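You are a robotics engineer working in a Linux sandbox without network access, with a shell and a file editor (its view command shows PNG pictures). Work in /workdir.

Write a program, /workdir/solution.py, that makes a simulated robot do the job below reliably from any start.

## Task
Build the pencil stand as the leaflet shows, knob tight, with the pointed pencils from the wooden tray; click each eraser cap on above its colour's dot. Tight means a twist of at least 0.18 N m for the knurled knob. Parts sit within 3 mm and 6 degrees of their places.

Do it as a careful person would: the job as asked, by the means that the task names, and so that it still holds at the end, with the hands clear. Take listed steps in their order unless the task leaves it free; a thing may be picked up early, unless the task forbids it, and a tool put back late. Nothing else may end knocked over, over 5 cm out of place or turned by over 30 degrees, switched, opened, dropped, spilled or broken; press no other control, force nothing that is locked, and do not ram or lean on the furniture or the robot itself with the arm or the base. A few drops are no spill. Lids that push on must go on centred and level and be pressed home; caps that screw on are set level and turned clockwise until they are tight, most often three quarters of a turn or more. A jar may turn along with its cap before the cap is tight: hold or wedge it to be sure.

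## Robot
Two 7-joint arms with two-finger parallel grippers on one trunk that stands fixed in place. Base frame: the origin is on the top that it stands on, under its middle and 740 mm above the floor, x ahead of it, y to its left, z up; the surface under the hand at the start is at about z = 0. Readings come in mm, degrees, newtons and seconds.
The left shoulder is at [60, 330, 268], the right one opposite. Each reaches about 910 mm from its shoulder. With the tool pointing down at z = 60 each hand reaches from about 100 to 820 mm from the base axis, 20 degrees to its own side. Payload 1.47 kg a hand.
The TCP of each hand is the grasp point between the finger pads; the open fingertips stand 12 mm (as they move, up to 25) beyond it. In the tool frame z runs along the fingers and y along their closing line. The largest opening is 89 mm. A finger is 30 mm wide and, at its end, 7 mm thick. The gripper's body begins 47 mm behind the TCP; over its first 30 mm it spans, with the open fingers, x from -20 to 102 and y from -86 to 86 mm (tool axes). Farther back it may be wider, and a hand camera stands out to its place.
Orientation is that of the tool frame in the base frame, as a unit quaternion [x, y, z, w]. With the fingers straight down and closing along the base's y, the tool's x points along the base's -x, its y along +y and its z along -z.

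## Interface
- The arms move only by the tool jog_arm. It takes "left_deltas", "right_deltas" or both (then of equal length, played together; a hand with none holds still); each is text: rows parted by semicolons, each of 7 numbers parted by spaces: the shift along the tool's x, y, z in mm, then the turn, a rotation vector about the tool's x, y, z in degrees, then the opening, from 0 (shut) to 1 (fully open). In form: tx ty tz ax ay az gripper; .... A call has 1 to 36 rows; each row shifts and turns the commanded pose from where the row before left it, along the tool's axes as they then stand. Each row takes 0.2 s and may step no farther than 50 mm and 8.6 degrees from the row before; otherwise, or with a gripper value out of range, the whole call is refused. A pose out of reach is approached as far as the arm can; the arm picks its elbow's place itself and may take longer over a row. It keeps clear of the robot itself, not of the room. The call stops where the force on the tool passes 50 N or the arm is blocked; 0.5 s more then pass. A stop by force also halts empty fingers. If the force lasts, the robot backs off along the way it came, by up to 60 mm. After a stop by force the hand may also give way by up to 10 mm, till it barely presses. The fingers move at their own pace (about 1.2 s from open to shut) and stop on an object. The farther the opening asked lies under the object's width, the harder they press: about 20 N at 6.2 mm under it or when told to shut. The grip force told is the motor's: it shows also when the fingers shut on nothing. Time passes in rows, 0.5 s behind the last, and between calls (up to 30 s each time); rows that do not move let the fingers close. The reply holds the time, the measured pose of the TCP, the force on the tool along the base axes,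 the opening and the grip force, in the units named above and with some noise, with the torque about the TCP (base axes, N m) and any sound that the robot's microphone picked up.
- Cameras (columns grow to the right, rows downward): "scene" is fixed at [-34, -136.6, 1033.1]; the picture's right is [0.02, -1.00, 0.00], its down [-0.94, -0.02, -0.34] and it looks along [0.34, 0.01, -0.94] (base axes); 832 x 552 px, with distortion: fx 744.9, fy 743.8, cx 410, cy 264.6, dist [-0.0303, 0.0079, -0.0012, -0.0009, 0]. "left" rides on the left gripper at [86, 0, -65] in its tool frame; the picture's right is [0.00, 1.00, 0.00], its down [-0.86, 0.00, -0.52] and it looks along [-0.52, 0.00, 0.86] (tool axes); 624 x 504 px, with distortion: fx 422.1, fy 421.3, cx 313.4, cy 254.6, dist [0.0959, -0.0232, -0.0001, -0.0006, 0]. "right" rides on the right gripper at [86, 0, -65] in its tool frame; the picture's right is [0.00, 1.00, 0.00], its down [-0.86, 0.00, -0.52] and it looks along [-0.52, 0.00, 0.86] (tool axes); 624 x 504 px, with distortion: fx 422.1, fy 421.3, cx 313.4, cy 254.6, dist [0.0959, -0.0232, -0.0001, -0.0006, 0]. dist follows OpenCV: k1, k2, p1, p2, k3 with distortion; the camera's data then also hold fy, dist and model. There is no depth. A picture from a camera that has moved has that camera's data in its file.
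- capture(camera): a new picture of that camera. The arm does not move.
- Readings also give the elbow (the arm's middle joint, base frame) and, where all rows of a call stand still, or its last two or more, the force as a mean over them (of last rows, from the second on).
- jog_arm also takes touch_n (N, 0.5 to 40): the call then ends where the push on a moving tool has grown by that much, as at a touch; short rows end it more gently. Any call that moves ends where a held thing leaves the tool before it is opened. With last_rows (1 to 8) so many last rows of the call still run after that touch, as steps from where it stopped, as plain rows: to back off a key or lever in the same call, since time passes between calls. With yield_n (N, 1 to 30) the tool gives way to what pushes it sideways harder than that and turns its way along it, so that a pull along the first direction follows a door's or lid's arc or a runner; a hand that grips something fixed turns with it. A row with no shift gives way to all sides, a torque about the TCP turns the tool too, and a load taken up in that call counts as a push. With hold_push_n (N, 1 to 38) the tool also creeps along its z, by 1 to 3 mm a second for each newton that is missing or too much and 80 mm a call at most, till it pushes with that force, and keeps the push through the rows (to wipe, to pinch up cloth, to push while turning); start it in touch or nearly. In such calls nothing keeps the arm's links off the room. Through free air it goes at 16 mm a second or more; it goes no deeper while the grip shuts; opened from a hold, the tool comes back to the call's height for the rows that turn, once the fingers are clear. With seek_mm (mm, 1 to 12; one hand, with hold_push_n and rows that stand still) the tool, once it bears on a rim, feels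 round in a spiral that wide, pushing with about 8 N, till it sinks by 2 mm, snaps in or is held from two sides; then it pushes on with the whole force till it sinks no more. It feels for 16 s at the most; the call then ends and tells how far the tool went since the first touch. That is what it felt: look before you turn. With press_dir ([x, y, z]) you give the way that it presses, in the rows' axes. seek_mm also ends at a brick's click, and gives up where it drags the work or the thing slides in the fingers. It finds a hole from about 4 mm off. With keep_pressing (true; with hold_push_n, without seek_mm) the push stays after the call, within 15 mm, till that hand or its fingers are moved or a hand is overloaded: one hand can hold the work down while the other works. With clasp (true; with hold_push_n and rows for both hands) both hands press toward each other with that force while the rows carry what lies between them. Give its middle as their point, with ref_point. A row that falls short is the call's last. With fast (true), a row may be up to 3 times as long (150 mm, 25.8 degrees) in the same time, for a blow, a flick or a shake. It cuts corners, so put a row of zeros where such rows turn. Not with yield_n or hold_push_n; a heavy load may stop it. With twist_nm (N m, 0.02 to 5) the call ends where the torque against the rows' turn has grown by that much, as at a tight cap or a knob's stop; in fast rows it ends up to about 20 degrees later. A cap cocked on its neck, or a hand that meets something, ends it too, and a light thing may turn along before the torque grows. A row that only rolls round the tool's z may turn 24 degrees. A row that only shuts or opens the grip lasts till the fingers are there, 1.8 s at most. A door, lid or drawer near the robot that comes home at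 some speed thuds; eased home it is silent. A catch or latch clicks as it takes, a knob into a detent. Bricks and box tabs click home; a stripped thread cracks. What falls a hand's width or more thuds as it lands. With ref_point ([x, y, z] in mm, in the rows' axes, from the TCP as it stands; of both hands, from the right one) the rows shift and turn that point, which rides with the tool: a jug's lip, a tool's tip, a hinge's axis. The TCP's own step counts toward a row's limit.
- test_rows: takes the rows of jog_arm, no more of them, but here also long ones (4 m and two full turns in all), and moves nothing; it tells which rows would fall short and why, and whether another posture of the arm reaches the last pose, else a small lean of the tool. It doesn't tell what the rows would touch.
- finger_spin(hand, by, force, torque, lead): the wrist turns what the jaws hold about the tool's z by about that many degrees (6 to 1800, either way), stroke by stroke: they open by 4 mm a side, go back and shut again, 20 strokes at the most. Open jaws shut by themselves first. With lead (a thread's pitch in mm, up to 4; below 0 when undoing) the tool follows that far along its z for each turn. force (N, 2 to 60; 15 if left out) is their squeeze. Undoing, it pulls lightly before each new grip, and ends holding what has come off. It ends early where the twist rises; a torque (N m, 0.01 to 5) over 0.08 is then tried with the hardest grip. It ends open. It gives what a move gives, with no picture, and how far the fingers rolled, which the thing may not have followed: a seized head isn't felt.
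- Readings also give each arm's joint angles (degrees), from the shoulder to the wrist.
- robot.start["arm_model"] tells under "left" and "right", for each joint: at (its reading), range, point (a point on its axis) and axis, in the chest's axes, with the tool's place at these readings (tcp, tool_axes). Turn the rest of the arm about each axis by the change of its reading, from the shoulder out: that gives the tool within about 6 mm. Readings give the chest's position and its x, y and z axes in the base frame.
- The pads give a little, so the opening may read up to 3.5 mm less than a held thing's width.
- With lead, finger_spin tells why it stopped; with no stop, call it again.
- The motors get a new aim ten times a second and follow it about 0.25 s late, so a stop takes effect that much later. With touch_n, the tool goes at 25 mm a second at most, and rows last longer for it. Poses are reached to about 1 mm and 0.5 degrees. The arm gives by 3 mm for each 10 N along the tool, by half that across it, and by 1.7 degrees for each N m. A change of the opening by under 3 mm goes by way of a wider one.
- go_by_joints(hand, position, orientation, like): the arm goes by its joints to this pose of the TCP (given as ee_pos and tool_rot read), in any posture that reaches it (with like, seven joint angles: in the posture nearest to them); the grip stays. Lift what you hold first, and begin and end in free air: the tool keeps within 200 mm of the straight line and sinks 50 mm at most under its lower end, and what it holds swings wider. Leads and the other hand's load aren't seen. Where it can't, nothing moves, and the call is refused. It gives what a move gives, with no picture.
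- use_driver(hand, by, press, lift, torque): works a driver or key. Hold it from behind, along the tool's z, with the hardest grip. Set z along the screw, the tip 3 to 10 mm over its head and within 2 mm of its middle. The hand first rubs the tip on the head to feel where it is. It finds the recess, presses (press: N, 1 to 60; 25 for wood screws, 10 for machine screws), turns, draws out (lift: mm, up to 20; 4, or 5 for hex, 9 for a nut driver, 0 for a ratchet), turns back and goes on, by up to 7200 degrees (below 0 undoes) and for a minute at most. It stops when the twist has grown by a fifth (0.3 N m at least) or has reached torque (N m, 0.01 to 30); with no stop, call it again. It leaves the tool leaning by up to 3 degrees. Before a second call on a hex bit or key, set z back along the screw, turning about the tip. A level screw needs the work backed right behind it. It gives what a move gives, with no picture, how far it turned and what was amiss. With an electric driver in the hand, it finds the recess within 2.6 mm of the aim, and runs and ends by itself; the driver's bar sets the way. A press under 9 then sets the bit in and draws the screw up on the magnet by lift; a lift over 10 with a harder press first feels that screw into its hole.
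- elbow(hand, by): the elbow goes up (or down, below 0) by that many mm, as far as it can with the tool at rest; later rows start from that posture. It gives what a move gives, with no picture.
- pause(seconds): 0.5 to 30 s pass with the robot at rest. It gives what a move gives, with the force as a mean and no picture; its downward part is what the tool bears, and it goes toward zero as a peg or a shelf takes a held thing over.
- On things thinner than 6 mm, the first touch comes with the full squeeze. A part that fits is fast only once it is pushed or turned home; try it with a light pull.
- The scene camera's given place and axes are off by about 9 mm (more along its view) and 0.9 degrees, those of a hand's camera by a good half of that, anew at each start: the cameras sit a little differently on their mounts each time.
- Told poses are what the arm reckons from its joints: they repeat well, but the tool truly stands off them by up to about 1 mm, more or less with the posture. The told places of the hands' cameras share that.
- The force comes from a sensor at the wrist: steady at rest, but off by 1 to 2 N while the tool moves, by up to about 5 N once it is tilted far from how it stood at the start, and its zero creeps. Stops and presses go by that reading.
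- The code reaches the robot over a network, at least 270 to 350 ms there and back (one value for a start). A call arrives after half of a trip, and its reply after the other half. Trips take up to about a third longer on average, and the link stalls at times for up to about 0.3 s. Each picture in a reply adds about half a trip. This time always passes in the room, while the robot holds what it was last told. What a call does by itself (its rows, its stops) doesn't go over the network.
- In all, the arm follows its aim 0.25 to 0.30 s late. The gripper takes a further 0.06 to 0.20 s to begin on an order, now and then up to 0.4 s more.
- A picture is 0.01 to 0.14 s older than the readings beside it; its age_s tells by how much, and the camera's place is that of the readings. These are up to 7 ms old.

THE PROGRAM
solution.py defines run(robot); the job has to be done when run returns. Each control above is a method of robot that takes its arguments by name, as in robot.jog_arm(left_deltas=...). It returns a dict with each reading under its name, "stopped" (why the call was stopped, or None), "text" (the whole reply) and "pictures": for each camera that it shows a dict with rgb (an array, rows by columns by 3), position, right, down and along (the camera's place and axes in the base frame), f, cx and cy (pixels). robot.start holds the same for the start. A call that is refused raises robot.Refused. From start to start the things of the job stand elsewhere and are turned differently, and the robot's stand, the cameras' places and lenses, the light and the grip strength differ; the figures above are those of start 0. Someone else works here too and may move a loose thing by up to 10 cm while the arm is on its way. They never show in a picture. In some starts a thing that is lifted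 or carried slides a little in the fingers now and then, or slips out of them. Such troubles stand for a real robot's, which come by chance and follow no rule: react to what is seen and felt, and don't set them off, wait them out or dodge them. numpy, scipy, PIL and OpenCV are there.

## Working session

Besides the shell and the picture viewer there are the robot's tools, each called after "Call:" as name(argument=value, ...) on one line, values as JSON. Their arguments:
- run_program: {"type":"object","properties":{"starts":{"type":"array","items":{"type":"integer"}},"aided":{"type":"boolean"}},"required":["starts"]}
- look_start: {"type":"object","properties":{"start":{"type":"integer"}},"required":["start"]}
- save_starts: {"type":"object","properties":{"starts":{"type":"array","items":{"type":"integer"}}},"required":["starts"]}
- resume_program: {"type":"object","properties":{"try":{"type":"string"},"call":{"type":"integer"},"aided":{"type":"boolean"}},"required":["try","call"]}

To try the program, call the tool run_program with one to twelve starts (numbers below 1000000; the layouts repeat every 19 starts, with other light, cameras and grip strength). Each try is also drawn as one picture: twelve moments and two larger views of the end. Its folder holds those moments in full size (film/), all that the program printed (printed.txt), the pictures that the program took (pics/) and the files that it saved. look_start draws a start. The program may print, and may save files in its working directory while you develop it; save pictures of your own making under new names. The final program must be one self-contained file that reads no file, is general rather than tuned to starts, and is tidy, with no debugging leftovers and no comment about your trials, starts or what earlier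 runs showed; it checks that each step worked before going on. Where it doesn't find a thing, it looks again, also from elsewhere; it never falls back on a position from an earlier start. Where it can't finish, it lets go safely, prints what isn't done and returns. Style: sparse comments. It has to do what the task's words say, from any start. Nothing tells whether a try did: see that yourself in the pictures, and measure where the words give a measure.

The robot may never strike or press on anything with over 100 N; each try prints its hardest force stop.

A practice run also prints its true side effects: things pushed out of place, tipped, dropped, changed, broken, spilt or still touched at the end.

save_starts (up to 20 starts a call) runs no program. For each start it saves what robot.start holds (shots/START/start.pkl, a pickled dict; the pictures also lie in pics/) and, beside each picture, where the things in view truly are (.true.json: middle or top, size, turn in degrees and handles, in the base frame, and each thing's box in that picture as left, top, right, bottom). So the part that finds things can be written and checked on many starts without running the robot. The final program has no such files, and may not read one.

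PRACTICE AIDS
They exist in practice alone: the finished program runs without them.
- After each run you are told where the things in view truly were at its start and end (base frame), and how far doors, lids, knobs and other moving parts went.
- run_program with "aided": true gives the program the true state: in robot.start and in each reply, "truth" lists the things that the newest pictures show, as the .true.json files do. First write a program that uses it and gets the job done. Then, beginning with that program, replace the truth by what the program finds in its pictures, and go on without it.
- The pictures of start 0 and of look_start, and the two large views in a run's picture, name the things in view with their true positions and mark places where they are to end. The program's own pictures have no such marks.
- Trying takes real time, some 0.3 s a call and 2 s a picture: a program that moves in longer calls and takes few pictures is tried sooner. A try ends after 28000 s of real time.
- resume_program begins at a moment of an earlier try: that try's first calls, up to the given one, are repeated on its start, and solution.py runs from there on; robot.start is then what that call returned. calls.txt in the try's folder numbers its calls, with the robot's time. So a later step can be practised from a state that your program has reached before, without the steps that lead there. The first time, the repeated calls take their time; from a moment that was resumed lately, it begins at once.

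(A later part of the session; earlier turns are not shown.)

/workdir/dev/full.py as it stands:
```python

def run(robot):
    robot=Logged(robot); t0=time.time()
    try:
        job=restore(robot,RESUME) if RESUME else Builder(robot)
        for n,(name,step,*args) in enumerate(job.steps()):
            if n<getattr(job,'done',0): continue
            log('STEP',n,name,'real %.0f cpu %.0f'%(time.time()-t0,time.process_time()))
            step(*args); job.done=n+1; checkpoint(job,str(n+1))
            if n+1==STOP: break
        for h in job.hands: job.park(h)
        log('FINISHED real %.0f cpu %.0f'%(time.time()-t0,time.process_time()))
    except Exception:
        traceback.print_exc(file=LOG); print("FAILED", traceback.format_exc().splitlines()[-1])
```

```bash
cd /workdir && ls && wc -l src/*.py dev/*.py && cat mk.sh build.sh lg.sh && cat src/a_head.py src/b_arm.py
```

```text
__pycache__
build.sh
dev
lg.sh
mk.sh
pics
runs
shots
solution.py
src
start0
tmp
   99 src/a_head.py
  139 src/b_arm.py
  163 src/c_hand.py
  280 src/d_view.py
  203 src/e_parts.py
  298 src/g_cell.py
  236 src/h_grip.py
  180 src/j_job.py
   31 dev/collect.py
   32 dev/common.py
   14 dev/full.py
   19 dev/geom.py
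   53 dev/lib0.py
   71 dev/rec.py
   24 dev/t1.py
 1842 total
#!/bin/bash
# mk.sh [checkpoint] [stop]
cd /workdir; printf "\nRESUME='%s'; STOP=%s\n" "$1" "${2:-99}" > tmp/opt.py; ./build.sh dev/rec.py tmp/opt.py dev/full.py
#!/bin/bash
cd /workdir; cat src/[a-z]_*.py "$@" > solution.py; python3 -m py_compile solution.py
#!/bin/bash
# lg.sh [run-glob] : filtered log of the newest run
d=$(ls -d /workdir/runs/${1:-*} | tail -1)
grep -v "   view [0-9]" $d/log.txt | grep -v "pencil.* 90$" | grep -v "TRUE.*foot" | cut -c1-${W:-240}; head -20 $d/printed.txt
"""Builds the pencil stand. Lengths are in mm and angles in degrees, in the base frame."""
from contextlib import suppress

import cv2
import numpy as np
from scipy.optimize import least_squares
from scipy.spatial.transform import Rotation

UP = np.array([0.0, 0.0, 1.0])
FULL_GAP = 88.8
CAMERA_PLACE, CAMERA_PITCH = np.array([86.0, 0.0, -65.0]), 31.2
CAMERA_AXES = Rotation.from_euler("zy", [90, -CAMERA_PITCH], degrees=True).as_matrix()


class Trouble(Exception):
    """A step can't go on as planned."""


class Dropped(Trouble):
    """The held part has left the fingers."""


def vec(*values):
    return np.array(values, float)


def unit(v):
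    return v / (np.linalg.norm(v, axis=-1, keepdims=True) + 1e-12)


def wrap(angle, period=360.0):
    return (angle + period / 2) % period - period / 2


def towards(angle):
    a = np.radians(angle)
    return np.stack([np.cos(a), np.sin(a), 0 * a], -1)


def bearing(v):
    return np.degrees(np.arctan2(v[..., 1], v[..., 0]))


def at_height(p, z):
    return vec(p[0], p[1], z)


def turned(rotvec):
    return Rotation.from_rotvec(rotvec, degrees=True).as_matrix()


def rotvec_of(matrix):
    return Rotation.from_matrix(matrix).as_rotvec(degrees=True)


def tool_axes(heading, lean=0.0):
    """The camera stands towards the heading; the fingers lean that way from straight down."""
    heading, lean = np.broadcast_arrays(np.asarray(heading, float), np.radians(lean))
    ahead, sin, cos = towards(heading), np.sin(lean)[..., None], np.cos(lean)[..., None]
    x, z = ahead * cos + UP * sin, ahead * sin - UP * cos
    return np.stack([x, np.cross(z, x), z], -1)


class Pose:
    """A place with its axes as columns, or an array of such."""

    def __init__(self, p, axes=np.eye(3)):
        self.p, self.axes = np.array(p, float), axes

    @classmethod
    def upright(cls, p, yaw=0.0):
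        return cls(p, turned(np.multiply.outer(yaw, UP)))

    @property
    def yaw(self):
        return bearing(self.axes[..., 0])

    @property
    def tilt(self):
        return np.degrees(np.arccos(np.clip(self.axes[..., 2, 2], -1, 1)))

    def __call__(self, points):
        return self.p + points @ self.axes.T

    def __mul__(self, inner):
        return Pose(self.p + (self.axes @ inner.p[..., None])[..., 0], self.axes @ inner.axes)

    def __getitem__(self, k):
        return Pose(np.broadcast_to(self.p, self.axes.shape[:-1])[k], self.axes[k])

    def inverse(self):
        back = np.swapaxes(self.axes, -1, -2)
        return Pose(-(back @ self.p[..., None])[..., 0], back)

    def raised(self, by):
        return Pose(self.p + by * UP, self.axes)

    def nudged(self, delta):
        return Pose(self.p + delta[:3], turned(delta[3:]) @ self.axes)


# ---------------------------------------------------------------- kinematics

class Chain:
    """Forward and inverse kinematics of one arm, on batches of postures."""

    def __init__(self, start, side):
        model = start["arm_model"][side]
        chest, axes = np.array(start["chest position"]), np.array(start["chest axes"])
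        self.zero = np.array(model["at"], float)
        self.low, self.high = np.array(model["range"], float).T
        self.points = chest + np.array(model["point"]) @ axes
        self.axes = unit(np.array(model["axis"]) @ axes)
        self.tcp = chest + np.array(model["tcp"]) @ axes
        self.tool = Rotation.from_matrix((np.array(model["tool_axes"]) @ axes).T).as_matrix()
        self.shoulder = self.points[0]
        self.sense = np.sign(self.axes[0, 2])
        self.skew = np.cross(np.eye(3), self.axes[:, None])

    def forward(self, q):
        """Joint points, joint axes, the TCP and the tool's axes."""
        delta = np.radians(np.atleast_2d(q) - self.zero)[..., None, None]
        rot, shift = np.tile(np.eye(3), (len(delta), 1, 1)), np.zeros((len(delta), 3))
        points, axes = [], []
        for i, k in enumerate(self.skew):
            points.append(rot @ self.points[i] + shift)
            axes.append(rot @ self.axes[i])
            rot = rot @ (np.eye(3) + np.sin(delta[:, i]) * k + (1 - np.cos(delta[:, i])) * (k @ k))
            shift = points[-1] - rot @ self.points[i]
        return np.stack(points, 1), np.stack(axes, 1), rot @ self.tcp + shift, rot @ self.tool

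    def seed(self, p, axes):
        wrist = p - 247 * axes[..., 2] - self.shoulder
        azimuth = bearing(wrist)
        heading = bearing(axes[..., 1]) + 90
        q = np.tile(vec(0, -10, 0, 115, 0, 70, 0), (len(p), 1))
        q[:, 0] = self.sense * azimuth
        q[:, 6] = self.sense * wrap(azimuth - heading)
        return q

    def pose(self, q):
        return Pose(*self.forward(q)[2:])

    def solve(self, poses, seed=None):
        """Elbow-up postures for the poses, and which of them reach."""
        p, axes = poses.p.reshape(-1, 3), poses.axes.reshape(-1, 3, 3)
        count = max(len(p), len(axes))
        p, axes = np.broadcast_to(p, (count, 3)), np.broadcast_to(axes, (count, 3, 3))
        q = self.seed(p, axes) if seed is None else np.array(np.broadcast_to(seed, (count, 7)))
        free = [0, 1, 3, 4, 5, 6]
        for _ in range(30):
            points, joint_axes, tcp, tool = self.forward(q)
            error = np.hstack([(p - tcp) / 300, np.radians(rotvec_of(axes @ tool.transpose(0, 2, 1)))])
            jac = np.concatenate([np.cross(joint_axes, tcp[:, None] - points) / 300, joint_axes], 2)[:, free]
            step = np.linalg.solve(jac @ jac.transpose(0, 2, 1) + 2e-3 * np.eye(6), jac @ error[..., None])[..., 0]
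            step = np.degrees(step)
            q[:, free] += step / np.maximum(1, np.abs(step).max(1, keepdims=True) / 20)
            if seed is None:
                q[:, 6] = wrap(q[:, 6])
            if np.abs(step).max() < 0.02:
                break
        return q, np.abs(error).max(1) < 0.004

    def ease(self, q):
        """How far a posture is from joint limits and singular ones; below 0 it won't do."""
        limits = np.minimum(q - self.low, self.high - q) - vec(8, 8, 8, 3, 8, 8, 6)
        return np.minimum.reduce([limits.min(1), q[:, 3] - 36, q[:, 5] - 10])

    def bodies(self, q, gap, load=None):
        """Spheres round the links and round the hand with its load, as x, y, z, radius."""
        points, axes, tcp, tool = self.forward(q)
        shoulder, elbow, wrist = points[:, 1], points[:, 3], points[:, 5]
        top = tcp - 247 * tool[..., 2]
        links = [shoulder + (elbow - shoulder) * t for t in (0.0, 0.35, 0.7, 1.0)]
        links += [elbow + (wrist - elbow) * t for t in (0.2, 0.4, 0.6, 0.8, 1.0)]
        links += [top, top + 45 * tool[..., 2]]
        radii = vec(70, 68, 66, 66, 62, 70, 76, 76, 72, 52, 48)
        links = np.dstack([np.stack(links, 1), np.tile(radii, (len(tcp), 1))])
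        local = hand_spheres(gap) if load is None else np.vstack([hand_spheres(gap), load])
        centres = tcp[:, None] + local[:, :3] @ tool.transpose(0, 2, 1)
        return links, np.dstack([centres, np.tile(local[:, 3], (len(tcp), 1))])


def fingertip(gap):
    """How far the fingertips stand beyond the TCP."""
    return np.interp(gap, [0, 18, 31, 44, 67, 89], [24.3, 24.8, 24.3, 23, 19, 12])


def hand_spheres(gap):
    end, half = fingertip(gap), gap / 2
    spheres = [(0, 0, -160, 46), (86, 0, -68, 24), (66, 0, -90, 13), (48, 0, -104, 13)]
    for side in (-1, 1):
        spheres += [(3, side * 17, -122, 40), (4, side * 22, -90, 34)]
        spheres += [(x, side * y, -60, 14) for x in (-7, 17) for y in (12, 38)]
        spheres += [(0, side * (half + 24), end - 70, 20), (0, side * (half + 12), end - 46, 13)]
        spheres += [(x, side * (half + y), end - 1, 1) for x in (-14, 14) for y in (1, 6)]
        spheres += [(x, side * (half + 3.5), end - 3.5, 3.5) for x in (-11.5, -4, 4, 11.5)]
        spheres += [(x, side * (half + 5), end - 11, 5) for x in (-10, 0, 10)]
        spheres += [(x, side * (half + 7), end - z, 7) for x in (-8, 8) for z in (20, 32)]
    return np.array(spheres, float)


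class Room:
    """What the arms keep clear of: the table, upright cylinders and boxes."""

    def __init__(self):
        self.cylinders = {}
        self.boxes = {}

    def put(self, name, p, radius, top):
        self.cylinders[name] = vec(p[0], p[1], radius, top)

    def put_box(self, name, pose, half):
        self.boxes[name] = pose, half

    def drop(self, name):
        self.cylinders.pop(name, None)
        self.boxes.pop(name, None)

    def distance(self, spheres, skip=(), floor=None):
        """With floor, the fingers may come right down to the things that are no higher than that."""
        centres, radii = spheres[..., :3], spheres[..., 3]
        gaps = [centres[..., 2] if floor is None else np.where(radii > 8, centres[..., 2] - floor, 1e3)]
        lowest = -1 if floor is None else floor + 0.5
        for name, (x, y, radius, top) in self.cylinders.items():
            if name not in skip and top > lowest:
                side, above = np.hypot(centres[..., 0] - x, centres[..., 1] - y) - radius, centres[..., 2] - top
                gaps.append(np.hypot(np.maximum(side, 0), np.maximum(above, 0)) + np.minimum(np.maximum(side, above), 0))
        for name, (pose, half) in self.boxes.items():
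            if name not in skip and pose.p[2] + np.abs(pose.axes[2]) @ half > lowest:
                out = np.abs((centres - pose.p) @ pose.axes) - half
                gaps.append(np.linalg.norm(np.maximum(out, 0), axis=-1) + np.minimum(out.max(-1), 0))
        return (np.min(gaps, 0) - radii).min(-1)


def sphere_gap(a, b):
    apart = np.linalg.norm(a[..., :, None, :3] - b[..., None, :, :3], axis=-1)
    return (apart - a[..., :, None, 3] - b[..., None, :, 3]).min((-1, -2))
```

```bash
cd /workdir && cat src/c_hand.py src/d_view.py
```

```text
# ---------------------------------------------------------------- moving

class Hand:
    """One arm with its gripper and camera. aim is the commanded pose, now the measured one."""

    def __init__(self, robot, side, room):
        self.robot, self.side, self.room = robot, side, room
        self.chain = Chain(robot.start, side)
        self.other = self.parking = self.base = None
        self.holding = self.held = self.grip_gap = self.lay = None
        self.parked = self.snapped = False
        self.opening = FULL_GAP
        self.mount = np.zeros(7)
        self.read(robot.start)
        self.aim = self.now

    def read(self, reply):
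        self.now = Pose(reply[self.side + "_ee_pos"], Rotation.from_quat(reply[self.side + "_tool_rot"]).as_matrix())
        self.q = np.array(reply[self.side + "_joint angles"], float)
        self.gap = reply[self.side + "_finger_gap"]
        self.force = np.array(reply[self.side + "_wrist_force"], float)
        self.stopped = reply.get("stopped") or ""
        self.snapped |= "snap" in reply.get("text", "")
        if self.holding and (self.gap < self.grip_gap - min(4, self.grip_gap / 2) or "left the tool" in self.stopped):
            self.aim = self.now
            raise Dropped(f"the {self.holding.name} slipped out")
        return reply

    def load(self):
        if self.holding is None:
            return None
        spheres = self.holding.spheres()
        return np.c_[self.held(spheres[:, :3]), spheres[:, 3]]

    def clearance(self, q, other_q, skip=(), gap=None, load=None, floor=None):
        """The least distance to the room, and to the robot beyond a margin."""
        links, tool = self.chain.bodies(q, self.gap if gap is None else gap, load)
        column = np.array([[*self.chain.shoulder[:2], z, 62] for z in (30, 90, 150, 210)])
        other = np.concatenate(self.other.chain.bodies(other_q, FULL_GAP), 1)
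        other = other[:, other[0, :, 3] > 15]
        return np.minimum.reduce([
            self.room.distance(tool, [*skip, self.side], floor),
            self.room.distance(links[:, 2:], [self.side]) - 10,
            sphere_gap(tool, links[:, :5]) - 4,
            sphere_gap(np.concatenate([tool, links[:, 7:]], 1), column) - 4,
            sphere_gap(np.concatenate([tool, links], 1), other) - 25])

    def postures(self, poses, **options):
        """Postures for the poses, with their ease and their clearance; the other arm gives way if it is empty."""
        q, reached = self.chain.solve(poses)
        ease, clear = np.where(reached, self.chain.ease(q), -99), np.full(len(q), -99.0)
        if (ease > -5).any():
            clear[ease > -5] = self.clearance(q[ease > -5], self.other.q if self.other.holding else self.other.parking, **options)
        return q, ease, clear

    def route(self, goal):
        """Postures to pass on a clear way to the goal."""
        def raised(q, by):
            pose = self.chain.pose(q)[0]
            inward = unit(at_height(self.chain.shoulder - pose.p, 0))
            for pull in (0, 40, 90, 150):
                above, reached = self.chain.solve(Pose(pose.p + by * UP + pull * inward, pose.axes), q)
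                if reached[0] and self.chain.ease(above)[0] > -5:
                    return above[0]
            return q

        def worst(stops):
            path = np.vstack([np.linspace(a, b, 3 + int(np.abs(b - a).max() / 2)) for a, b in zip(stops, stops[1:])])
            tcp = self.chain.pose(path).p
            allowed = [(np.linalg.norm(tcp - tcp[i], axis=1) + np.abs(path - path[i]).max(1)) / 4 + spare[i] for i in (0, -1)]
            return (self.clearance(path, self.other.q, load=load) - np.minimum(np.minimum(*allowed) - 3, 18)).min()

        load, best = self.load(), None
        spare = self.clearance(np.array([self.q, goal]), self.other.q, load=load)
        for rise in (0, 50, 110, 180, 260):
            first, last = raised(self.q, rise), raised(goal, rise)
            middle = (first + last) / 2
            tucked = vec(middle[0], -25, 0, 100, 0, 105, middle[6])
            ways = [[last], [first], [first, last], [first, raised(middle, rise), last], [first, tucked, last]]
            for way in ways if rise else [[]]:
                margin = worst([self.q, *way, goal])
                if margin >= 0:
                    return way
                if best is None or margin > best[0]:
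                    best = margin, way
        if best[0] < -10:
            raise Trouble(f"the {self.side} arm finds no clear way")
        return best[1]

    def go(self, pose, q=None):
        """Moves by the joints, on a clear way."""
        if q is None:
            (q,), (ease,), _ = self.postures(pose)
            if ease < -4:
                raise Trouble(f"the {self.side} arm can't reach {np.round(pose.p)}")
        self.parked = False
        stops = [self.q, *self.route(q), q]
        for a, b in zip(stops, stops[1:]):
            count = int(np.ceil(max(abs(b[0] - a[0]) / 60, np.abs(b - a)[1:6].max() / 80, 0.01)))
            for i in range(1, count + 1):
                like = a + (b - a) * i / count
                if b is q and i == count:
                    self.reach(pose, like)
                elif np.abs(like - self.q).max() > 1:
                    self.reach(self.chain.pose(like)[0], like)

    def reach(self, pose, like):
        try:
            self.read(self.robot.go_by_joints(hand=self.side, position=pose.p.tolist(), like=like.tolist(),
                                              orientation=Rotation.from_matrix(pose.axes).as_quat().tolist()))
            arrived = not self.stopped and np.linalg.norm(self.now.p - pose.p) < 8
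        except self.robot.Refused:
            way = self.chain.pose(np.linspace(self.q, like, 2 + int(np.abs(like - self.q).max() / 15)))
            arrived = all(self.slide(stop) for stop in [*way[1:-1], pose])
        self.aim = pose if arrived else self.now
        if not arrived:
            raise Trouble(f"the {self.side} arm was stopped on its way")

    def jog(self, rows, **options):
        text = "; ".join(" ".join(f"{v:.4f}" for v in [*row, self.opening / FULL_GAP]) for row in rows)
        return self.read(self.robot.jog_arm(**{self.side + "_deltas": text}, **options))

    def slide(self, pose, step=25.0, **options):
        """Moves straight; tells whether it got there without a stop."""
        shift, turn = pose.p - self.aim.p, rotvec_of(self.aim.axes.T @ pose.axes)
        count = int(np.ceil(max(np.linalg.norm(shift) / step, np.linalg.norm(turn) / 8, 1)))
        for first in range(0, count, 36):
            rows = []
            for _ in range(min(36, count - first)):
                rows.append([*(self.aim.axes.T @ shift / count), *(turn / count)])
                self.aim = Pose(self.aim.p + shift / count, self.aim.axes @ turned(turn / count))
            if self.jog(rows, **options)["stopped"] or np.linalg.norm(self.now.p - self.aim.p) > 8:
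                self.aim = self.now
                return False
        return True

    def press(self, force):
        """Pushes straight down with that force."""
        self.jog([np.zeros(6)] * 6, hold_push_n=force, press_dir=(-self.aim.axes[2]).tolist())
        self.aim = self.now

    def part(self):
        return self.now * self.held

    def set_fingers(self, opening):
        if abs(opening - self.opening) > 0.5:
            self.opening = float(np.clip(opening, 0, FULL_GAP))
            self.jog([np.zeros(6)] * 2)

    def rest(self):
        self.read(self.robot.pause(seconds=0.5))

    def look(self):
        self.rest()
        return View(self.robot.capture(camera=self.side)["pictures"][self.side], self)


def viewpoints(target, distance, heading, pitch):
    """Tool poses from which the camera looks at the target, pitched that far from straight down."""
    axes = tool_axes(heading, CAMERA_PITCH - np.asarray(pitch, float))
    return Pose(target - (axes @ CAMERA_AXES[:, 2]) * np.asarray(distance, float)[..., None] - axes @ CAMERA_PLACE, axes)


# ---------------------------------------------------------------- seeing

# The ranges of hue, saturation and brightness, the last relative to the table's.
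TONES = {"red": (-9, 10, 0.62, 2, 0.3, 9), "orange": (11, 36, 0.74, 2, 0.35, 9), "green": (100, 165, 0.42, 2, 0.12, 9),
         "blue": (196, 240, 0.36, 2, 0.2, 9), "purple": (255, 305, 0.3, 2, 0.15, 9), "pink": (-42, 3, 0.24, 0.76, 0.45, 9),
         "brass": (22, 58, 0.55, 2, 0.06, 9), "yellow": (33, 54, 0.68, 2, 0.45, 9), "black": (0, 360, -1, 0.52, -1, 0.5),
         "beech": (25, 38, 0.35, 0.72, 0.55, 9), "walnut": (11, 28, 0.22, 0.82, 0.12, 1.1),
         "white": (20, 44, 0.075, 0.25, 0.45, 9)}
MOUNT_SPREAD = vec(6, 6, 8, 1, 1, 1, 0.6)
COLOURS = ("red", "orange", "green", "blue", "purple", "pink")


class View:
    """A picture with its camera model; the hand's mount correction applies."""

    def __init__(self, picture, hand):
        self.hand, self.rgb, self.gap = hand, picture["rgb"], hand.gap
        self.told_axes = np.array([picture["right"], picture["down"], picture["along"]], float).T
        self.tool = Pose(hand.now.p, self.told_axes @ CAMERA_AXES.T)
        self.told_place = self.tool(CAMERA_PLACE)
        self.matrix = np.array([[picture["f"], 0, picture["cx"]],
                                [0, picture.get("fy", picture["f"]), picture["cy"]], [0, 0, 1]])
        self.dist = np.array(picture.get("dist", np.zeros(5)), float)
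        self.size = np.array(self.rgb.shape[1::-1])
        self.layers = {}

    def camera(self):
        mount = self.hand.mount
        return self.told_place + self.told_axes @ mount[:3] + UP * mount[6], self.told_axes @ turned(mount[3:6])

    def project(self, points):
        place, axes = self.camera()
        local = (points - place) @ axes
        x, y = np.moveaxis(np.clip(local[..., :2] / np.maximum(local[..., 2:], 1), -1.5, 1.5), -1, 0)
        k1, k2, p1, p2, k3 = self.dist
        r = x * x + y * y
        scale = 1 + r * (k1 + r * (k2 + r * k3))
        flat = [x * scale + 2 * p1 * x * y + p2 * (r + 2 * x * x), y * scale + p1 * (r + 2 * y * y) + 2 * p2 * x * y]
        return np.stack(flat, -1) * self.matrix.diagonal()[:2] + self.matrix[:2, 2]

    def on_level(self, pixels, z):
        place, axes = self.camera()
        flat = cv2.undistortPoints(np.array(pixels, float).reshape(-1, 1, 2), self.matrix, self.dist)[:, 0]
        rays = np.c_[flat, np.ones(len(flat))] @ axes.T
        return place + rays * ((z - place[2]) / np.minimum(rays[:, 2:], -1e-3))

    def scale(self, point):
        """Pixels for each mm at the point."""
        place, axes = self.camera()
        return self.matrix[0, 0] / max((point - place) @ axes[:, 2], 1)

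    def shows(self, points, border=4):
        """Which points are in the picture and not behind a finger."""
        pixels = self.project(points)
        shown = ((pixels > border) & (pixels < self.size - 1 - border)).all(-1)
        eye, ends = self.tool.inverse()(self.camera()[0]), self.tool.inverse()(points)
        end, half = fingertip(self.gap), self.gap / 2
        for side in (-1, 1):
            shown &= ~crosses_box(eye, ends, vec(0, side * (half + 3.5), end - 20), vec(16.5, 5, 21.5))
            shown &= ~crosses_box(eye, ends, vec(0, side * (half + 9), end - 45), vec(17, 8, 35))
        return shown

    def smooth(self):
        if "smooth" not in self.layers:
            self.layers["smooth"] = cv2.GaussianBlur(self.rgb.astype(np.float32), (0, 0), 0.9)
        return self.layers["smooth"]

    def hsv(self):
        """Hue, saturation and brightness, with the table as neutral grey of brightness 1."""
        if "hsv" not in self.layers:
            pixels = cv2.blur(self.smooth(), (5, 5))[::3, ::3].reshape(-1, 3)
            pixels = pixels[(pixels.min(1) > 45) & (pixels.max(1) < 215)]
            casts = np.log(pixels[:, [0, 2]] / pixels[:, 1:2])
            counts, edges, _ = np.histogram2d(*casts.T, bins=44, range=[[-0.22, 0.22]] * 2)
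            peak = edges[list(np.unravel_index(cv2.GaussianBlur(counts, (0, 0), 1.2).argmax(), counts.shape))]
            grey = pixels[np.linalg.norm(casts - peak - 0.005, axis=1) < 0.035]
            table = np.median(grey, 0) if len(grey) > 300 else vec(110, 106, 100)
            hsv = cv2.cvtColor((self.smooth() / table).astype(np.float32), cv2.COLOR_RGB2HSV)
            self.layers["hsv"] = hsv.astype(np.float16)
        return np.moveaxis(self.layers["hsv"].astype(np.float32), -1, 0)

    def mask(self, tone):
        if tone not in self.layers:
            hue, saturation, value = self.hsv()
            first, last, pale, vivid, dark, bright = TONES[tone]
            self.layers[tone] = (((hue - first) % 360 <= last - first) & (saturation > pale) & (saturation < vivid)
                                 & (value > dark) & (value < bright))
        return self.layers[tone]

    def plan(self, mask, z, step):
        """The mask as seen from straight above at height z, and the place of each of its pixels."""
        if (z, step) not in self.layers:
            corners = self.on_level(vec(0, 0, 1, 0, 1, 1, 0, 1).reshape(4, 2) * self.size, z)[:, :2]
            eye = self.camera()[0][:2]
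            low, high = np.maximum(corners.min(0), eye - 480), np.minimum(corners.max(0), eye + 480)
            places = np.stack(np.meshgrid(*[np.arange(a, b + step, step) for a, b in zip(low, high)], z), -1)[:, :, 0]
            pixels = np.where(self.shows(places)[..., None], self.project(places), -9)
            self.layers[z, step] = places.astype(np.float32), pixels.astype(np.float32)
        places, pixels = self.layers[z, step]
        return cv2.remap(mask.astype(np.float32), pixels, None, cv2.INTER_LINEAR), places

    def blobs(self, mask, z, least, most):
        """Where the patches of the mask lie at height z whose area in square mm is in the range."""
        _, _, stats, centres = cv2.connectedComponentsWithStats(mask.astype(np.uint8))
        large = np.flatnonzero(stats[1:, 4] >= 12) + 1
        if not len(large):
            return []
        return [p for p, area in zip(self.on_level(centres[large], z), stats[large, 4])
                if least < area / self.scale(p) ** 2 < most]

    def grain(self):
        """The direction of the edge at each pixel, as a complex number of twice its angle; near 0 where none is."""
        if "grain" not in self.layers:
            slope = cv2.Sobel(self.smooth(), -1, 1, 0) / 8 + 1j * cv2.Sobel(self.smooth(), -1, 0, 1) / 8
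            self.layers["grain"] = ((slope ** 2).sum(2) / ((np.abs(slope) ** 2).sum(2) + 25)).astype(np.complex64)
        return self.layers["grain"]

    def at(self, layer, pixels):
        columns, rows = np.moveaxis(np.clip(np.round(pixels).astype(int), 0, self.size - 1), -1, 0)
        return layer[rows, columns]

    def edges(self, pixels, normals, reach):
        """How far along each normal the best edge lies, and how strong it is."""
        steps = np.arange(-reach - 1, reach + 1.01, 0.25)
        grid = (pixels[:, None] + normals[:, None] * steps[:, None]).astype(np.float32)
        profile = cv2.remap(self.smooth(), grid[..., 0], grid[..., 1], cv2.INTER_LINEAR, borderMode=cv2.BORDER_REPLICATE)
        slope = np.linalg.norm(profile[:, 8:] - profile[:, :-8], axis=2)
        steps = steps[4:-4]
        peaks = np.zeros(slope.shape, bool)
        peaks[:, 1:-1] = (slope[:, 1:-1] >= slope[:, :-2]) & (slope[:, 1:-1] > slope[:, 2:])
        best = (np.minimum(slope, 45) * peaks * np.exp(-0.5 * (steps / reach) ** 2)).argmax(1)
        strength = (slope * peaks)[np.arange(len(best)), best]
        weights = np.maximum(slope - 0.75 * strength[:, None], 0) * (np.abs(steps - steps[best, None]) < 1.3)
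        return (weights @ steps) / (weights.sum(1) + 1e-9), strength


def crosses_box(eye, ends, middle, half):
    way = ends - eye
    way = np.where(np.abs(way) < 1e-9, 1e-9, way)
    a, b = (middle - half - eye) / way, (middle + half - eye) / way
    enter, leave = np.minimum(a, b).max(-1), np.maximum(a, b).min(-1)
    return (enter < leave) & (enter < 1) & (leave > 0)


def ring(radius, z, centre=(0, 0), count=32, first=0.0):
    return vec(centre[0], centre[1], z) + radius * towards(first + np.arange(count) * 360 / count)


def lathe(*profile):
    return np.vstack([ring(radius, z) for radius, z in profile])


def block(x, y, bottom, top):
    return np.array([(i * x, j * y, z) for z in (bottom, top) for i, j in ((1, 1), (-1, 1), (-1, -1), (1, -1))], float)


def inside(polygon, pixels, margin=0.0):
    edges = np.roll(polygon, -1, 0) - polygon
    normals = unit(np.c_[edges[:, 1], -edges[:, 0]])
    return (((pixels[:, None] - polygon) * normals).sum(2) < margin).all(1)


class Shape:
    """Convex solids, seen by their outline, and closed lines on faces that look upward."""

    def __init__(self, solids=(), lines=()):
        pieces = [*solids, *lines]
        self.vertices = np.vstack(pieces)
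        groups = np.split(np.arange(len(self.vertices)), np.cumsum([len(piece) for piece in pieces])[:-1])
        self.solids, self.lines = groups[:len(solids)], groups[len(solids):]

    def hulls(self, pixels):
        return [group[cv2.convexHull(pixels[group].astype(np.float32), returnPoints=False)[:, 0]] for group in self.solids]

    def marks(self, view, pose):
        """Points on the visible edges, as two vertices and a share, with their normals in the picture."""
        pixels = view.project(pose(self.vertices))
        hulls = self.hulls(pixels)
        eye = pose.inverse()(view.camera()[0])
        lines = [line for line in self.lines if eye[2] > self.vertices[line[0], 2] + 10]
        found = []
        for loop in hulls + lines:
            after = np.roll(loop, -1)
            edges = pixels[after] - pixels[loop]
            ends = np.cumsum(np.linalg.norm(edges, axis=1))
            spots = (np.arange(0, 1, 1 / np.clip(ends[-1] // 3, 12, 110)) + 0.003) % 1 * ends[-1]
            k = np.searchsorted(ends, spots)
            share = 1 - (ends[k] - spots) / (np.linalg.norm(edges[k], axis=1) + 1e-9)
            mark = np.c_[loop[k], after[k], share, unit(np.c_[edges[k, 1], -edges[k, 0]])]
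            if any(loop is hull for hull in hulls):
                spots = pixels[loop[k]] + edges[k] * share[:, None]
                covered = [inside(pixels[hull], spots, 0.3) for hull in hulls if hull is not loop]
                mark = mark[~np.any(covered, 0)] if covered else mark
            found.append(mark)
        marks = np.vstack(found) if found else np.zeros((0, 5))
        return marks[view.shows(pose(self.points(marks)))]

    def cover(self, view, pose, inset):
        """The pixels within the outline, kept that far from it; a negative inset gives those just outside."""
        pixels = view.project(pose(self.vertices))
        corner, pad = np.floor(pixels.min(0)) - 20, int(round(abs(inset) * view.scale(pose.p)))
        canvas = np.zeros((np.clip(np.ptp(pixels, axis=0), 0, 1500) + 42).astype(int)[::-1], np.uint8)
        for hull in self.hulls(pixels):
            cv2.fillConvexPoly(canvas, np.round(pixels[hull] - corner).astype(np.int32), 1)
        kernel = cv2.getStructuringElement(cv2.MORPH_ELLIPSE, (2 * pad + 1,) * 2)
        if inset < 0:
            near = cv2.dilate(canvas, kernel)
            canvas = cv2.dilate(near, kernel) - near
        else:
            canvas = cv2.erode(canvas, kernel)
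        spots = np.argwhere(canvas)[:, ::-1] + corner
        return spots[((spots >= 0) & (spots < view.size)).all(1)]

    def points(self, marks):
        first, second = self.vertices[marks[:, 0].astype(int)], self.vertices[marks[:, 1].astype(int)]
        return first + (second - first) * marks[:, 2:3]


def fit(views, shape, pose, spread, reaches=(4, 2.5, 2), frame=np.eye(3), mount=False, keep=None):
    """Moves the pose till the shape's edges lie on those of the pictures.

    The spread tells how far it may be off along and about the frame's axes, 0 for not at all. With mount, the
    camera's seat is fitted too. Gives the pose and the least share of edges that any picture confirms.
    """
    free = np.flatnonzero(spread)
    spread = np.r_[np.array(spread, float)[free], MOUNT_SPREAD if mount else ()]
    x = np.r_[np.zeros(len(free)), views[0].hand.mount if mount else ()]

    def placed(x):
        if mount:
            views[0].hand.mount = x[len(free):].copy()
        return pose.nudged((np.bincount(free, x[:len(free)], 6).reshape(2, 3) @ frame.T).ravel())

    def misses(x):
        now = placed(x)
        return [((view.project(now(points)) - pixels) * normals).sum(1) for view, points, pixels, normals, _ in seen]

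    def residuals(x):
        miss = np.concatenate(misses(x))
        return np.r_[np.sign(miss) * np.sqrt(np.log1p((miss / (0.22 * reach)) ** 2)), x / spread]

    for reach in reaches:
        now, seen = placed(x), []
        for view in views:
            marks = shape.marks(view, now)
            if keep:
                marks = marks[keep(view, now(shape.points(marks)))]
            if len(marks) >= 8:
                points, normals = shape.points(marks), marks[:, 3:]
                pixels = view.project(now(points))
                offsets, strength = view.edges(pixels, normals, reach)
                good = strength > 7
                seen.append((view, points[good], (pixels + normals * offsets[:, None])[good], normals[good], len(marks)))
        if not seen:
            return pose, 0.0
        x = least_squares(residuals, x, diff_step=None, max_nfev=25, xtol=1e-4, ftol=1e-5).x
    return placed(x), min((np.abs(miss) < 1.0).sum() / entry[-1] for miss, entry in zip(misses(x), seen))


def search(views, shape, poses, radius):
    """Tries the poses at every level shift within the radius; gives the score and the place of each, best first."""
    step = 2.0 / max(view.scale(poses[0].p) for view in views)
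    grid = np.array(np.meshgrid(*[np.arange(-radius, radius + step, step)] * 2)).reshape(2, -1).T
    found = []
    for pose in poses:
        scores = []
        for view in views:
            marks = shape.marks(view, pose)
            if len(marks) >= 8:
                points = pose(shape.points(marks))
                pixels = view.project(points)
                slopes = np.stack([view.project(points + way) - pixels for way in np.eye(3)[:2]])
                grain = view.at(view.grain(), pixels + np.tensordot(grid, slopes, 1))
                scores.append((grain @ (marks[:, 3] - 1j * marks[:, 4]) ** 2).real / len(marks))
        if scores:
            score = np.mean(scores, 0)
            found.append((score.max(), Pose(pose.p + np.r_[grid[score.argmax()], 0], pose.axes)))
    return sorted(found, key=lambda entry: -entry[0])
```

```bash
cd /workdir && cat src/e_parts.py
```

```text
# ---------------------------------------------------------------- the kit

BASE_TOP, STUD_TOP, DOT_CIRCLE, HOLE_CIRCLE = 14.1, 124.0, 65.7, 44.2
SIXTHS = np.arange(6) * 60.0
DOTS = Shape(lines=[ring(7.65, BASE_TOP, DOT_CIRCLE * towards(a)) for a in SIXTHS])


def hexagon(across, z):
    return ring(across / np.sqrt(3), z, count=6, first=30)


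def disc(plate, top, hole):
    holes = [ring(hole, plate, HOLE_CIRCLE * towards(a)) for a in SIXTHS]
    return Shape([lathe((56.2, 0), (56.2, plate)), lathe((17, plate), (17, top))], [*holes, hexagon(21.1, top)])


def tube(top):
    return Shape([lathe((15.3, 0), (15.3, top))], [ring(12.8, top)])


class Kind:
    """A kind of part, whose frame stands under its middle.

    It looks the same after a turn by period (0 if round), is gripped where it is width wide, between the heights
    of band, and can lie tilted and rolled as falls lists.
    """

    def __init__(self, name, shape, tone, period, width, band, falls=(), leans=(0, -20, 20)):
        self.name, self.shape, self.tone = name, shape, tone
        self.period, self.width, self.band, self.falls, self.leans = period, width, band, falls, leans
        self.radius, self.height = np.hypot(*shape.vertices[:, :2].T).max(), shape.vertices[:, 2].max()

    def middle(self, pose):
        return pose(UP * self.height / 2)

    def spheres(self):
        if self.radius > 50:
            return np.c_[ring(45, 7, count=16), np.full(16, 11)]
        count = int(np.ceil(self.height / 2 / self.radius))
        return np.array([(0, 0, (k + 0.5) * self.height / count, 1.25 * self.radius) for k in range(count)])

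    def rest(self, axes):
        """The pose in which it touches the table with its middle over the origin."""
        return Pose(at_height(-axes[:, 2] * self.height / 2, -(self.shape.vertices @ axes[2]).min()), axes)

    def rests(self, fallen):
        if not fallen:
            return [Pose.upright(np.zeros(3), yaw) for yaw in np.linspace(0, self.period, 13)[:12 if self.period else 1]]
        return [self.rest(turned(UP * way) @ turned(vec(0, tilt, 0)) @ turned(UP * roll))
                for tilt, roll in self.falls for way in range(0, 360, 15)]


KNOB_SHAPE = Shape([lathe((15.6, 0), (15.6, 15.8)), lathe((3, 16), (3, 25))], [ring(2.6, 25), ring(14.8, 16)])
SIGN_SHAPE = Shape([lathe((9, 0), (9, 12.5)), block(18.8, 2.2, 13.3, 38.8)])
CAP_SHAPE = Shape([np.vstack([lathe((6, 0), (6.3, 13.7)), ring(1, 0) * vec(6.4, 1.2, 0) + 26 * UP])])
SOCKET = Kind("socket disc", disc(13.7, 28, 8), "walnut", 60, 34, (16, 28), leans=(-35,))
SPACER = Kind("brass spacer", tube(26), "brass", 0, 30.6, (15, 26), [(90, 0)], (0, -25))
GUIDE = Kind("guide disc", disc(11.8, 26, 4.75), "beech", 60, 34, (14, 26))
COLLAR = Kind("top collar", tube(20), "black", 0, 30.6, (4, 20), [(90, 0)])
KNOB = Kind("knob", KNOB_SHAPE, "brass", 0, 31.5, (3, 16), [(90, 0), (144.5, 0)])
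SIGN = Kind("sign", SIGN_SHAPE, "white", 180, 4.4, (17, 39), [(104.5, 90)])
CAPS = [Kind(f"{colour} cap", CAP_SHAPE, colour, 180, 12.5, (2.5, 14), [(90, 0), (90, 55), (90, 90), (90, 125)])
        for colour in COLOURS]
PENCIL = Kind("pencil", Shape([lathe((0.3, 0), (3.85, 23), (3.85, 168), (3.4, 190))]), "yellow", 0, 7.4, (174, 190))
ERASER = Shape([lathe((3.1, -6), (3.1, 0))], [ring(3, 0)])
PARTS = [SOCKET, SPACER, GUIDE, COLLAR, KNOB, SIGN, *CAPS]
TRAY_TOP, TRAY_HALF, BOARD_HALF = 35.0, vec(75, 139.5, 17.5), vec(112, 18, 5)
TRAY = Shape([block(*TRAY_HALF[:2], 0, 35)], [block(*TRAY_HALF[:2] - 5, 35, 35)[:4]])
BOARD = Shape([block(*BOARD_HALF[:2], 0, 10)])


def patches(view, kind):
    """Where the kind's colour fills a patch of about its size."""
    fill, places = view.plan(view.mask(kind.tone), 13.0, 2.0)
    radius = 10 if kind is SIGN else kind.radius
    sides = [int(side / 4) * 2 + 1 for side in (1.5 * radius, 2 * radius + 18, 2 * radius + 38)]
    inner, near, far = [cv2.boxFilter(fill, -1, (side, side), normalize=False) for side in sides]
    contrast = cv2.GaussianBlur(inner / sides[0] ** 2 - (far - near) / (sides[2] ** 2 - sides[1] ** 2), (0, 0), radius / 6)
    peaks = (contrast > 0.25) & (contrast == cv2.dilate(contrast, np.ones((sides[1],) * 2)))
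    return list(places[peaks].astype(float))


def colouring(views, kind, pose):
    """How well the kind's colour fills its outline and ends there, from 0 to 1."""
    rates = []
    for view in views:
        inner, outer = [view.at(view.mask(kind.tone), kind.shape.cover(view, pose, inset)) for inset in (1.5, -3)]
        if len(inner) and len(outer):
            rates.append(min(inner.mean() / 0.5, 1) * (1 - 0.7 * outer.mean()))
    return np.mean(rates) if rates else 0.0


def match(views, kind, p, radius, levels, fallen):
    """The score and the pose of the part near p, standing or fallen on one of the levels."""
    poses = [Pose(at_height(p, z)) * rest for z in levels for rest in kind.rests(fallen)]
    for score, pose in search(views, kind.shape, poses, radius)[:1] if poses and views else ():
        return score * colouring(views, kind, pose) * (0.9 if fallen else 1) * (1.35 if kind is SIGN else 1), pose
    return 0.0, None


def best_views(views, kind, p, most=3):
    outline = p + np.vstack([ring(min(kind.radius, 40), 0, count=6), vec(0, 0, kind.height - p[2])])
    return sorted((view for view in views if view.shows(outline).all()), key=lambda view: -view.scale(p))[:most]


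def find_board(views):
    for view in views:
        wood, places = view.plan(view.mask("beech"), 10.0, 2.0)
        count, labels = cv2.connectedComponents(cv2.morphologyEx(np.uint8(wood > 0.5), cv2.MORPH_CLOSE, np.ones((3, 3))))
        for label in np.flatnonzero(np.bincount(labels.ravel())[1:] > 900) + 1:
            centre, sides, angle = cv2.minAreaRect(places[labels == label][:, :2].copy())
            if 140 < max(sides) < 245 and 28 < min(sides) < 52:
                pose = Pose.upright(at_height(centre, 0), angle + 90 * (sides[0] < sides[1]))
                near = [view for view in views if view.shows(pose.p)]
                for score, pose in search(near, BOARD, [pose], 240 - max(sides))[:1] if near else ():
                    if score > 0.45:
                        return fit(near, BOARD, pose, (3, 3, 0, 0, 0, 2))[0]
    return None


def find_pencils(view, z=TRAY_TOP):
    """The pencils that lie level at about height z, each as its pose and whether it is pointed."""
    yellow, places = view.plan(view.mask("yellow"), z, 1.0)
    hue, saturation, _ = view.hsv()
    reddish = saturation * (np.abs(wrap(hue - 10)) < 21) * (saturation > 0.15)
    lines = cv2.HoughLinesP(np.uint8(yellow > 0.5), 1, np.pi / 360, 70, minLineLength=100, maxLineGap=5)
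    points, found, tried = places[yellow > 0.5].astype(float), [], []
    for a, b in [] if lines is None else places[lines[:, 0, 1::2], lines[:, 0, ::2]].astype(float):
        middle, way = (a + b) / 2, unit(b - a)
        if any(np.linalg.norm(np.cross(middle - p, along)) < 6 and np.linalg.norm(middle - p) < 90 for p, along in tried):
            continue
        for _ in range(3):
            near = points[(np.abs((points - middle) @ np.cross(UP, way)) < 6.5) & (np.abs((points - middle) @ way) < 70)]
            middle, way = near.mean(0), np.linalg.eigh(np.cov(near.T))[1][:, 2]
        tried.append((middle, way))
        steps = np.arange(-150, 150.1, 0.5)
        strip = middle + steps[:, None, None] * way + vec(-2, -1, 0, 1, 2)[:, None] * np.cross(UP, way)
        body = cv2.blur(view.at(view.mask("yellow"), view.project(strip)).mean(1), (1, 7)).ravel() > 0.3
        outside = steps[~body]
        ends = outside[outside < 0].max(initial=-999), outside[outside > 0].min(initial=999)
        if not 135 < ends[1] - ends[0] < 178 or not view.shows(middle + np.add(ends, (-21, 21))[:, None] * way).all():
            continue
        red = view.at(reddish, view.project(strip[:, 1:4])).mean(1)
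        wood = [np.interp(end + sign * np.arange(3, 11), steps, red).mean()
                - np.interp(end + sign * np.arange(16, 21), steps, red).mean() for end, sign in zip(ends, (-1, 1))]
        pointed = ends[1] - ends[0] < 156 and max(wood) > 0.1
        up = 1 if wood[0] > wood[1] else -1
        tip = middle + (np.mean(ends) - up * 95.5) * way
        found.append((Pose(tip, np.stack([UP, np.cross(up * way, UP), up * way], 1)), pointed, ends[1] - ends[0], wood))
    return found


def find_base(view):
    """The base's pose, its x axis through the blue dot, and each colour's bearing from that."""
    dots = [(p, colour) for colour in COLOURS for p in view.blobs(view.mask(colour), BASE_TOP, 90, 330)]
    best = None
    for a, _ in dots:
        for b, _ in dots:
            if abs(np.linalg.norm(b - a) - DOT_CIRCLE) > 6:
                continue
            middle = a + turned(UP * 60) @ (b - a)
            yaw = bearing(a - middle)
            places = middle + DOT_CIRCLE * towards(yaw + SIXTHS)
            hits = {colour: k for p, colour in dots for k in range(6) if np.linalg.norm(places[k] - p) < 8}
            if len(set(hits.values())) == len(hits) >= 5 and (best is None or len(hits) > len(best[2])):
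                best = middle, yaw, hits
    if best is None:
        return None
    middle, yaw, hits = best
    for colour in set(COLOURS) - set(hits):
        hits[colour] = (set(range(6)) - set(hits.values())).pop()
    pose = Pose.upright(at_height(middle, 0), yaw + 60 * hits["blue"])
    pose, support = fit([view], DOTS, pose, (10, 10, 10, 0, 0, 5))
    return (pose, {colour: 60.0 * (k - hits["blue"]) % 360 for colour, k in hits.items()}) if support > 0.45 else None


LEAFLET_WIDTH, LEAFLET_HEIGHT, LEAFLET_SLOPE = 423.0, 308.0, 57.0


def find_leaflet(views, base):
    """The pose of the lower edge of the leaflet, which stands behind the base."""
    rise = vec(np.cos(np.radians(LEAFLET_SLOPE)), 0, np.sin(np.radians(LEAFLET_SLOPE)))
    across, half = vec(0, 1, 0), LEAFLET_WIDTH / 2
    rim = [(y * across, rise) for y in np.linspace(10 - half, half - 10, 20)]
    rim += [(s * half * across + t * rise, -s * across) for s in (-1, 1) for t in np.linspace(15, 280, 10)]
    local = np.array([[p + 7 * inward, p - 7 * inward] for p, inward in rim])
    grid = np.array(np.meshgrid(np.arange(130, 330, 7.0), np.arange(-170, 110, 9.0), 0)).reshape(3, -1).T + base.p
    best = (0.0, None)
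    for yaw in np.arange(-18, 19, 2.0):
        points = grid[:, None, None] + local @ turned(UP * yaw).T
        score = np.zeros(len(grid))
        for view in views:
            if np.linalg.norm(view.tool.p[:2] - grid.mean(0)[:2]) < 450:
                pixels = np.round(view.project(points)).astype(int)
                shown = ((pixels >= 0) & (pixels < view.size)).all((-1, -2))
                pixels = np.clip(pixels, 0, view.size - 1)
                light = np.log(view.smooth()[pixels[..., 1], pixels[..., 0], 2] + 10)
                score += (np.clip(light[..., 0] - light[..., 1], -0.3, 0.3) * shown * (light[..., 0] > 4.3)).sum(1)
        if score.max() > best[0]:
            best = score.max(), Pose.upright(at_height(grid[score.argmax()], 0), yaw)
    return best[1] if best[0] > 5 else None
```

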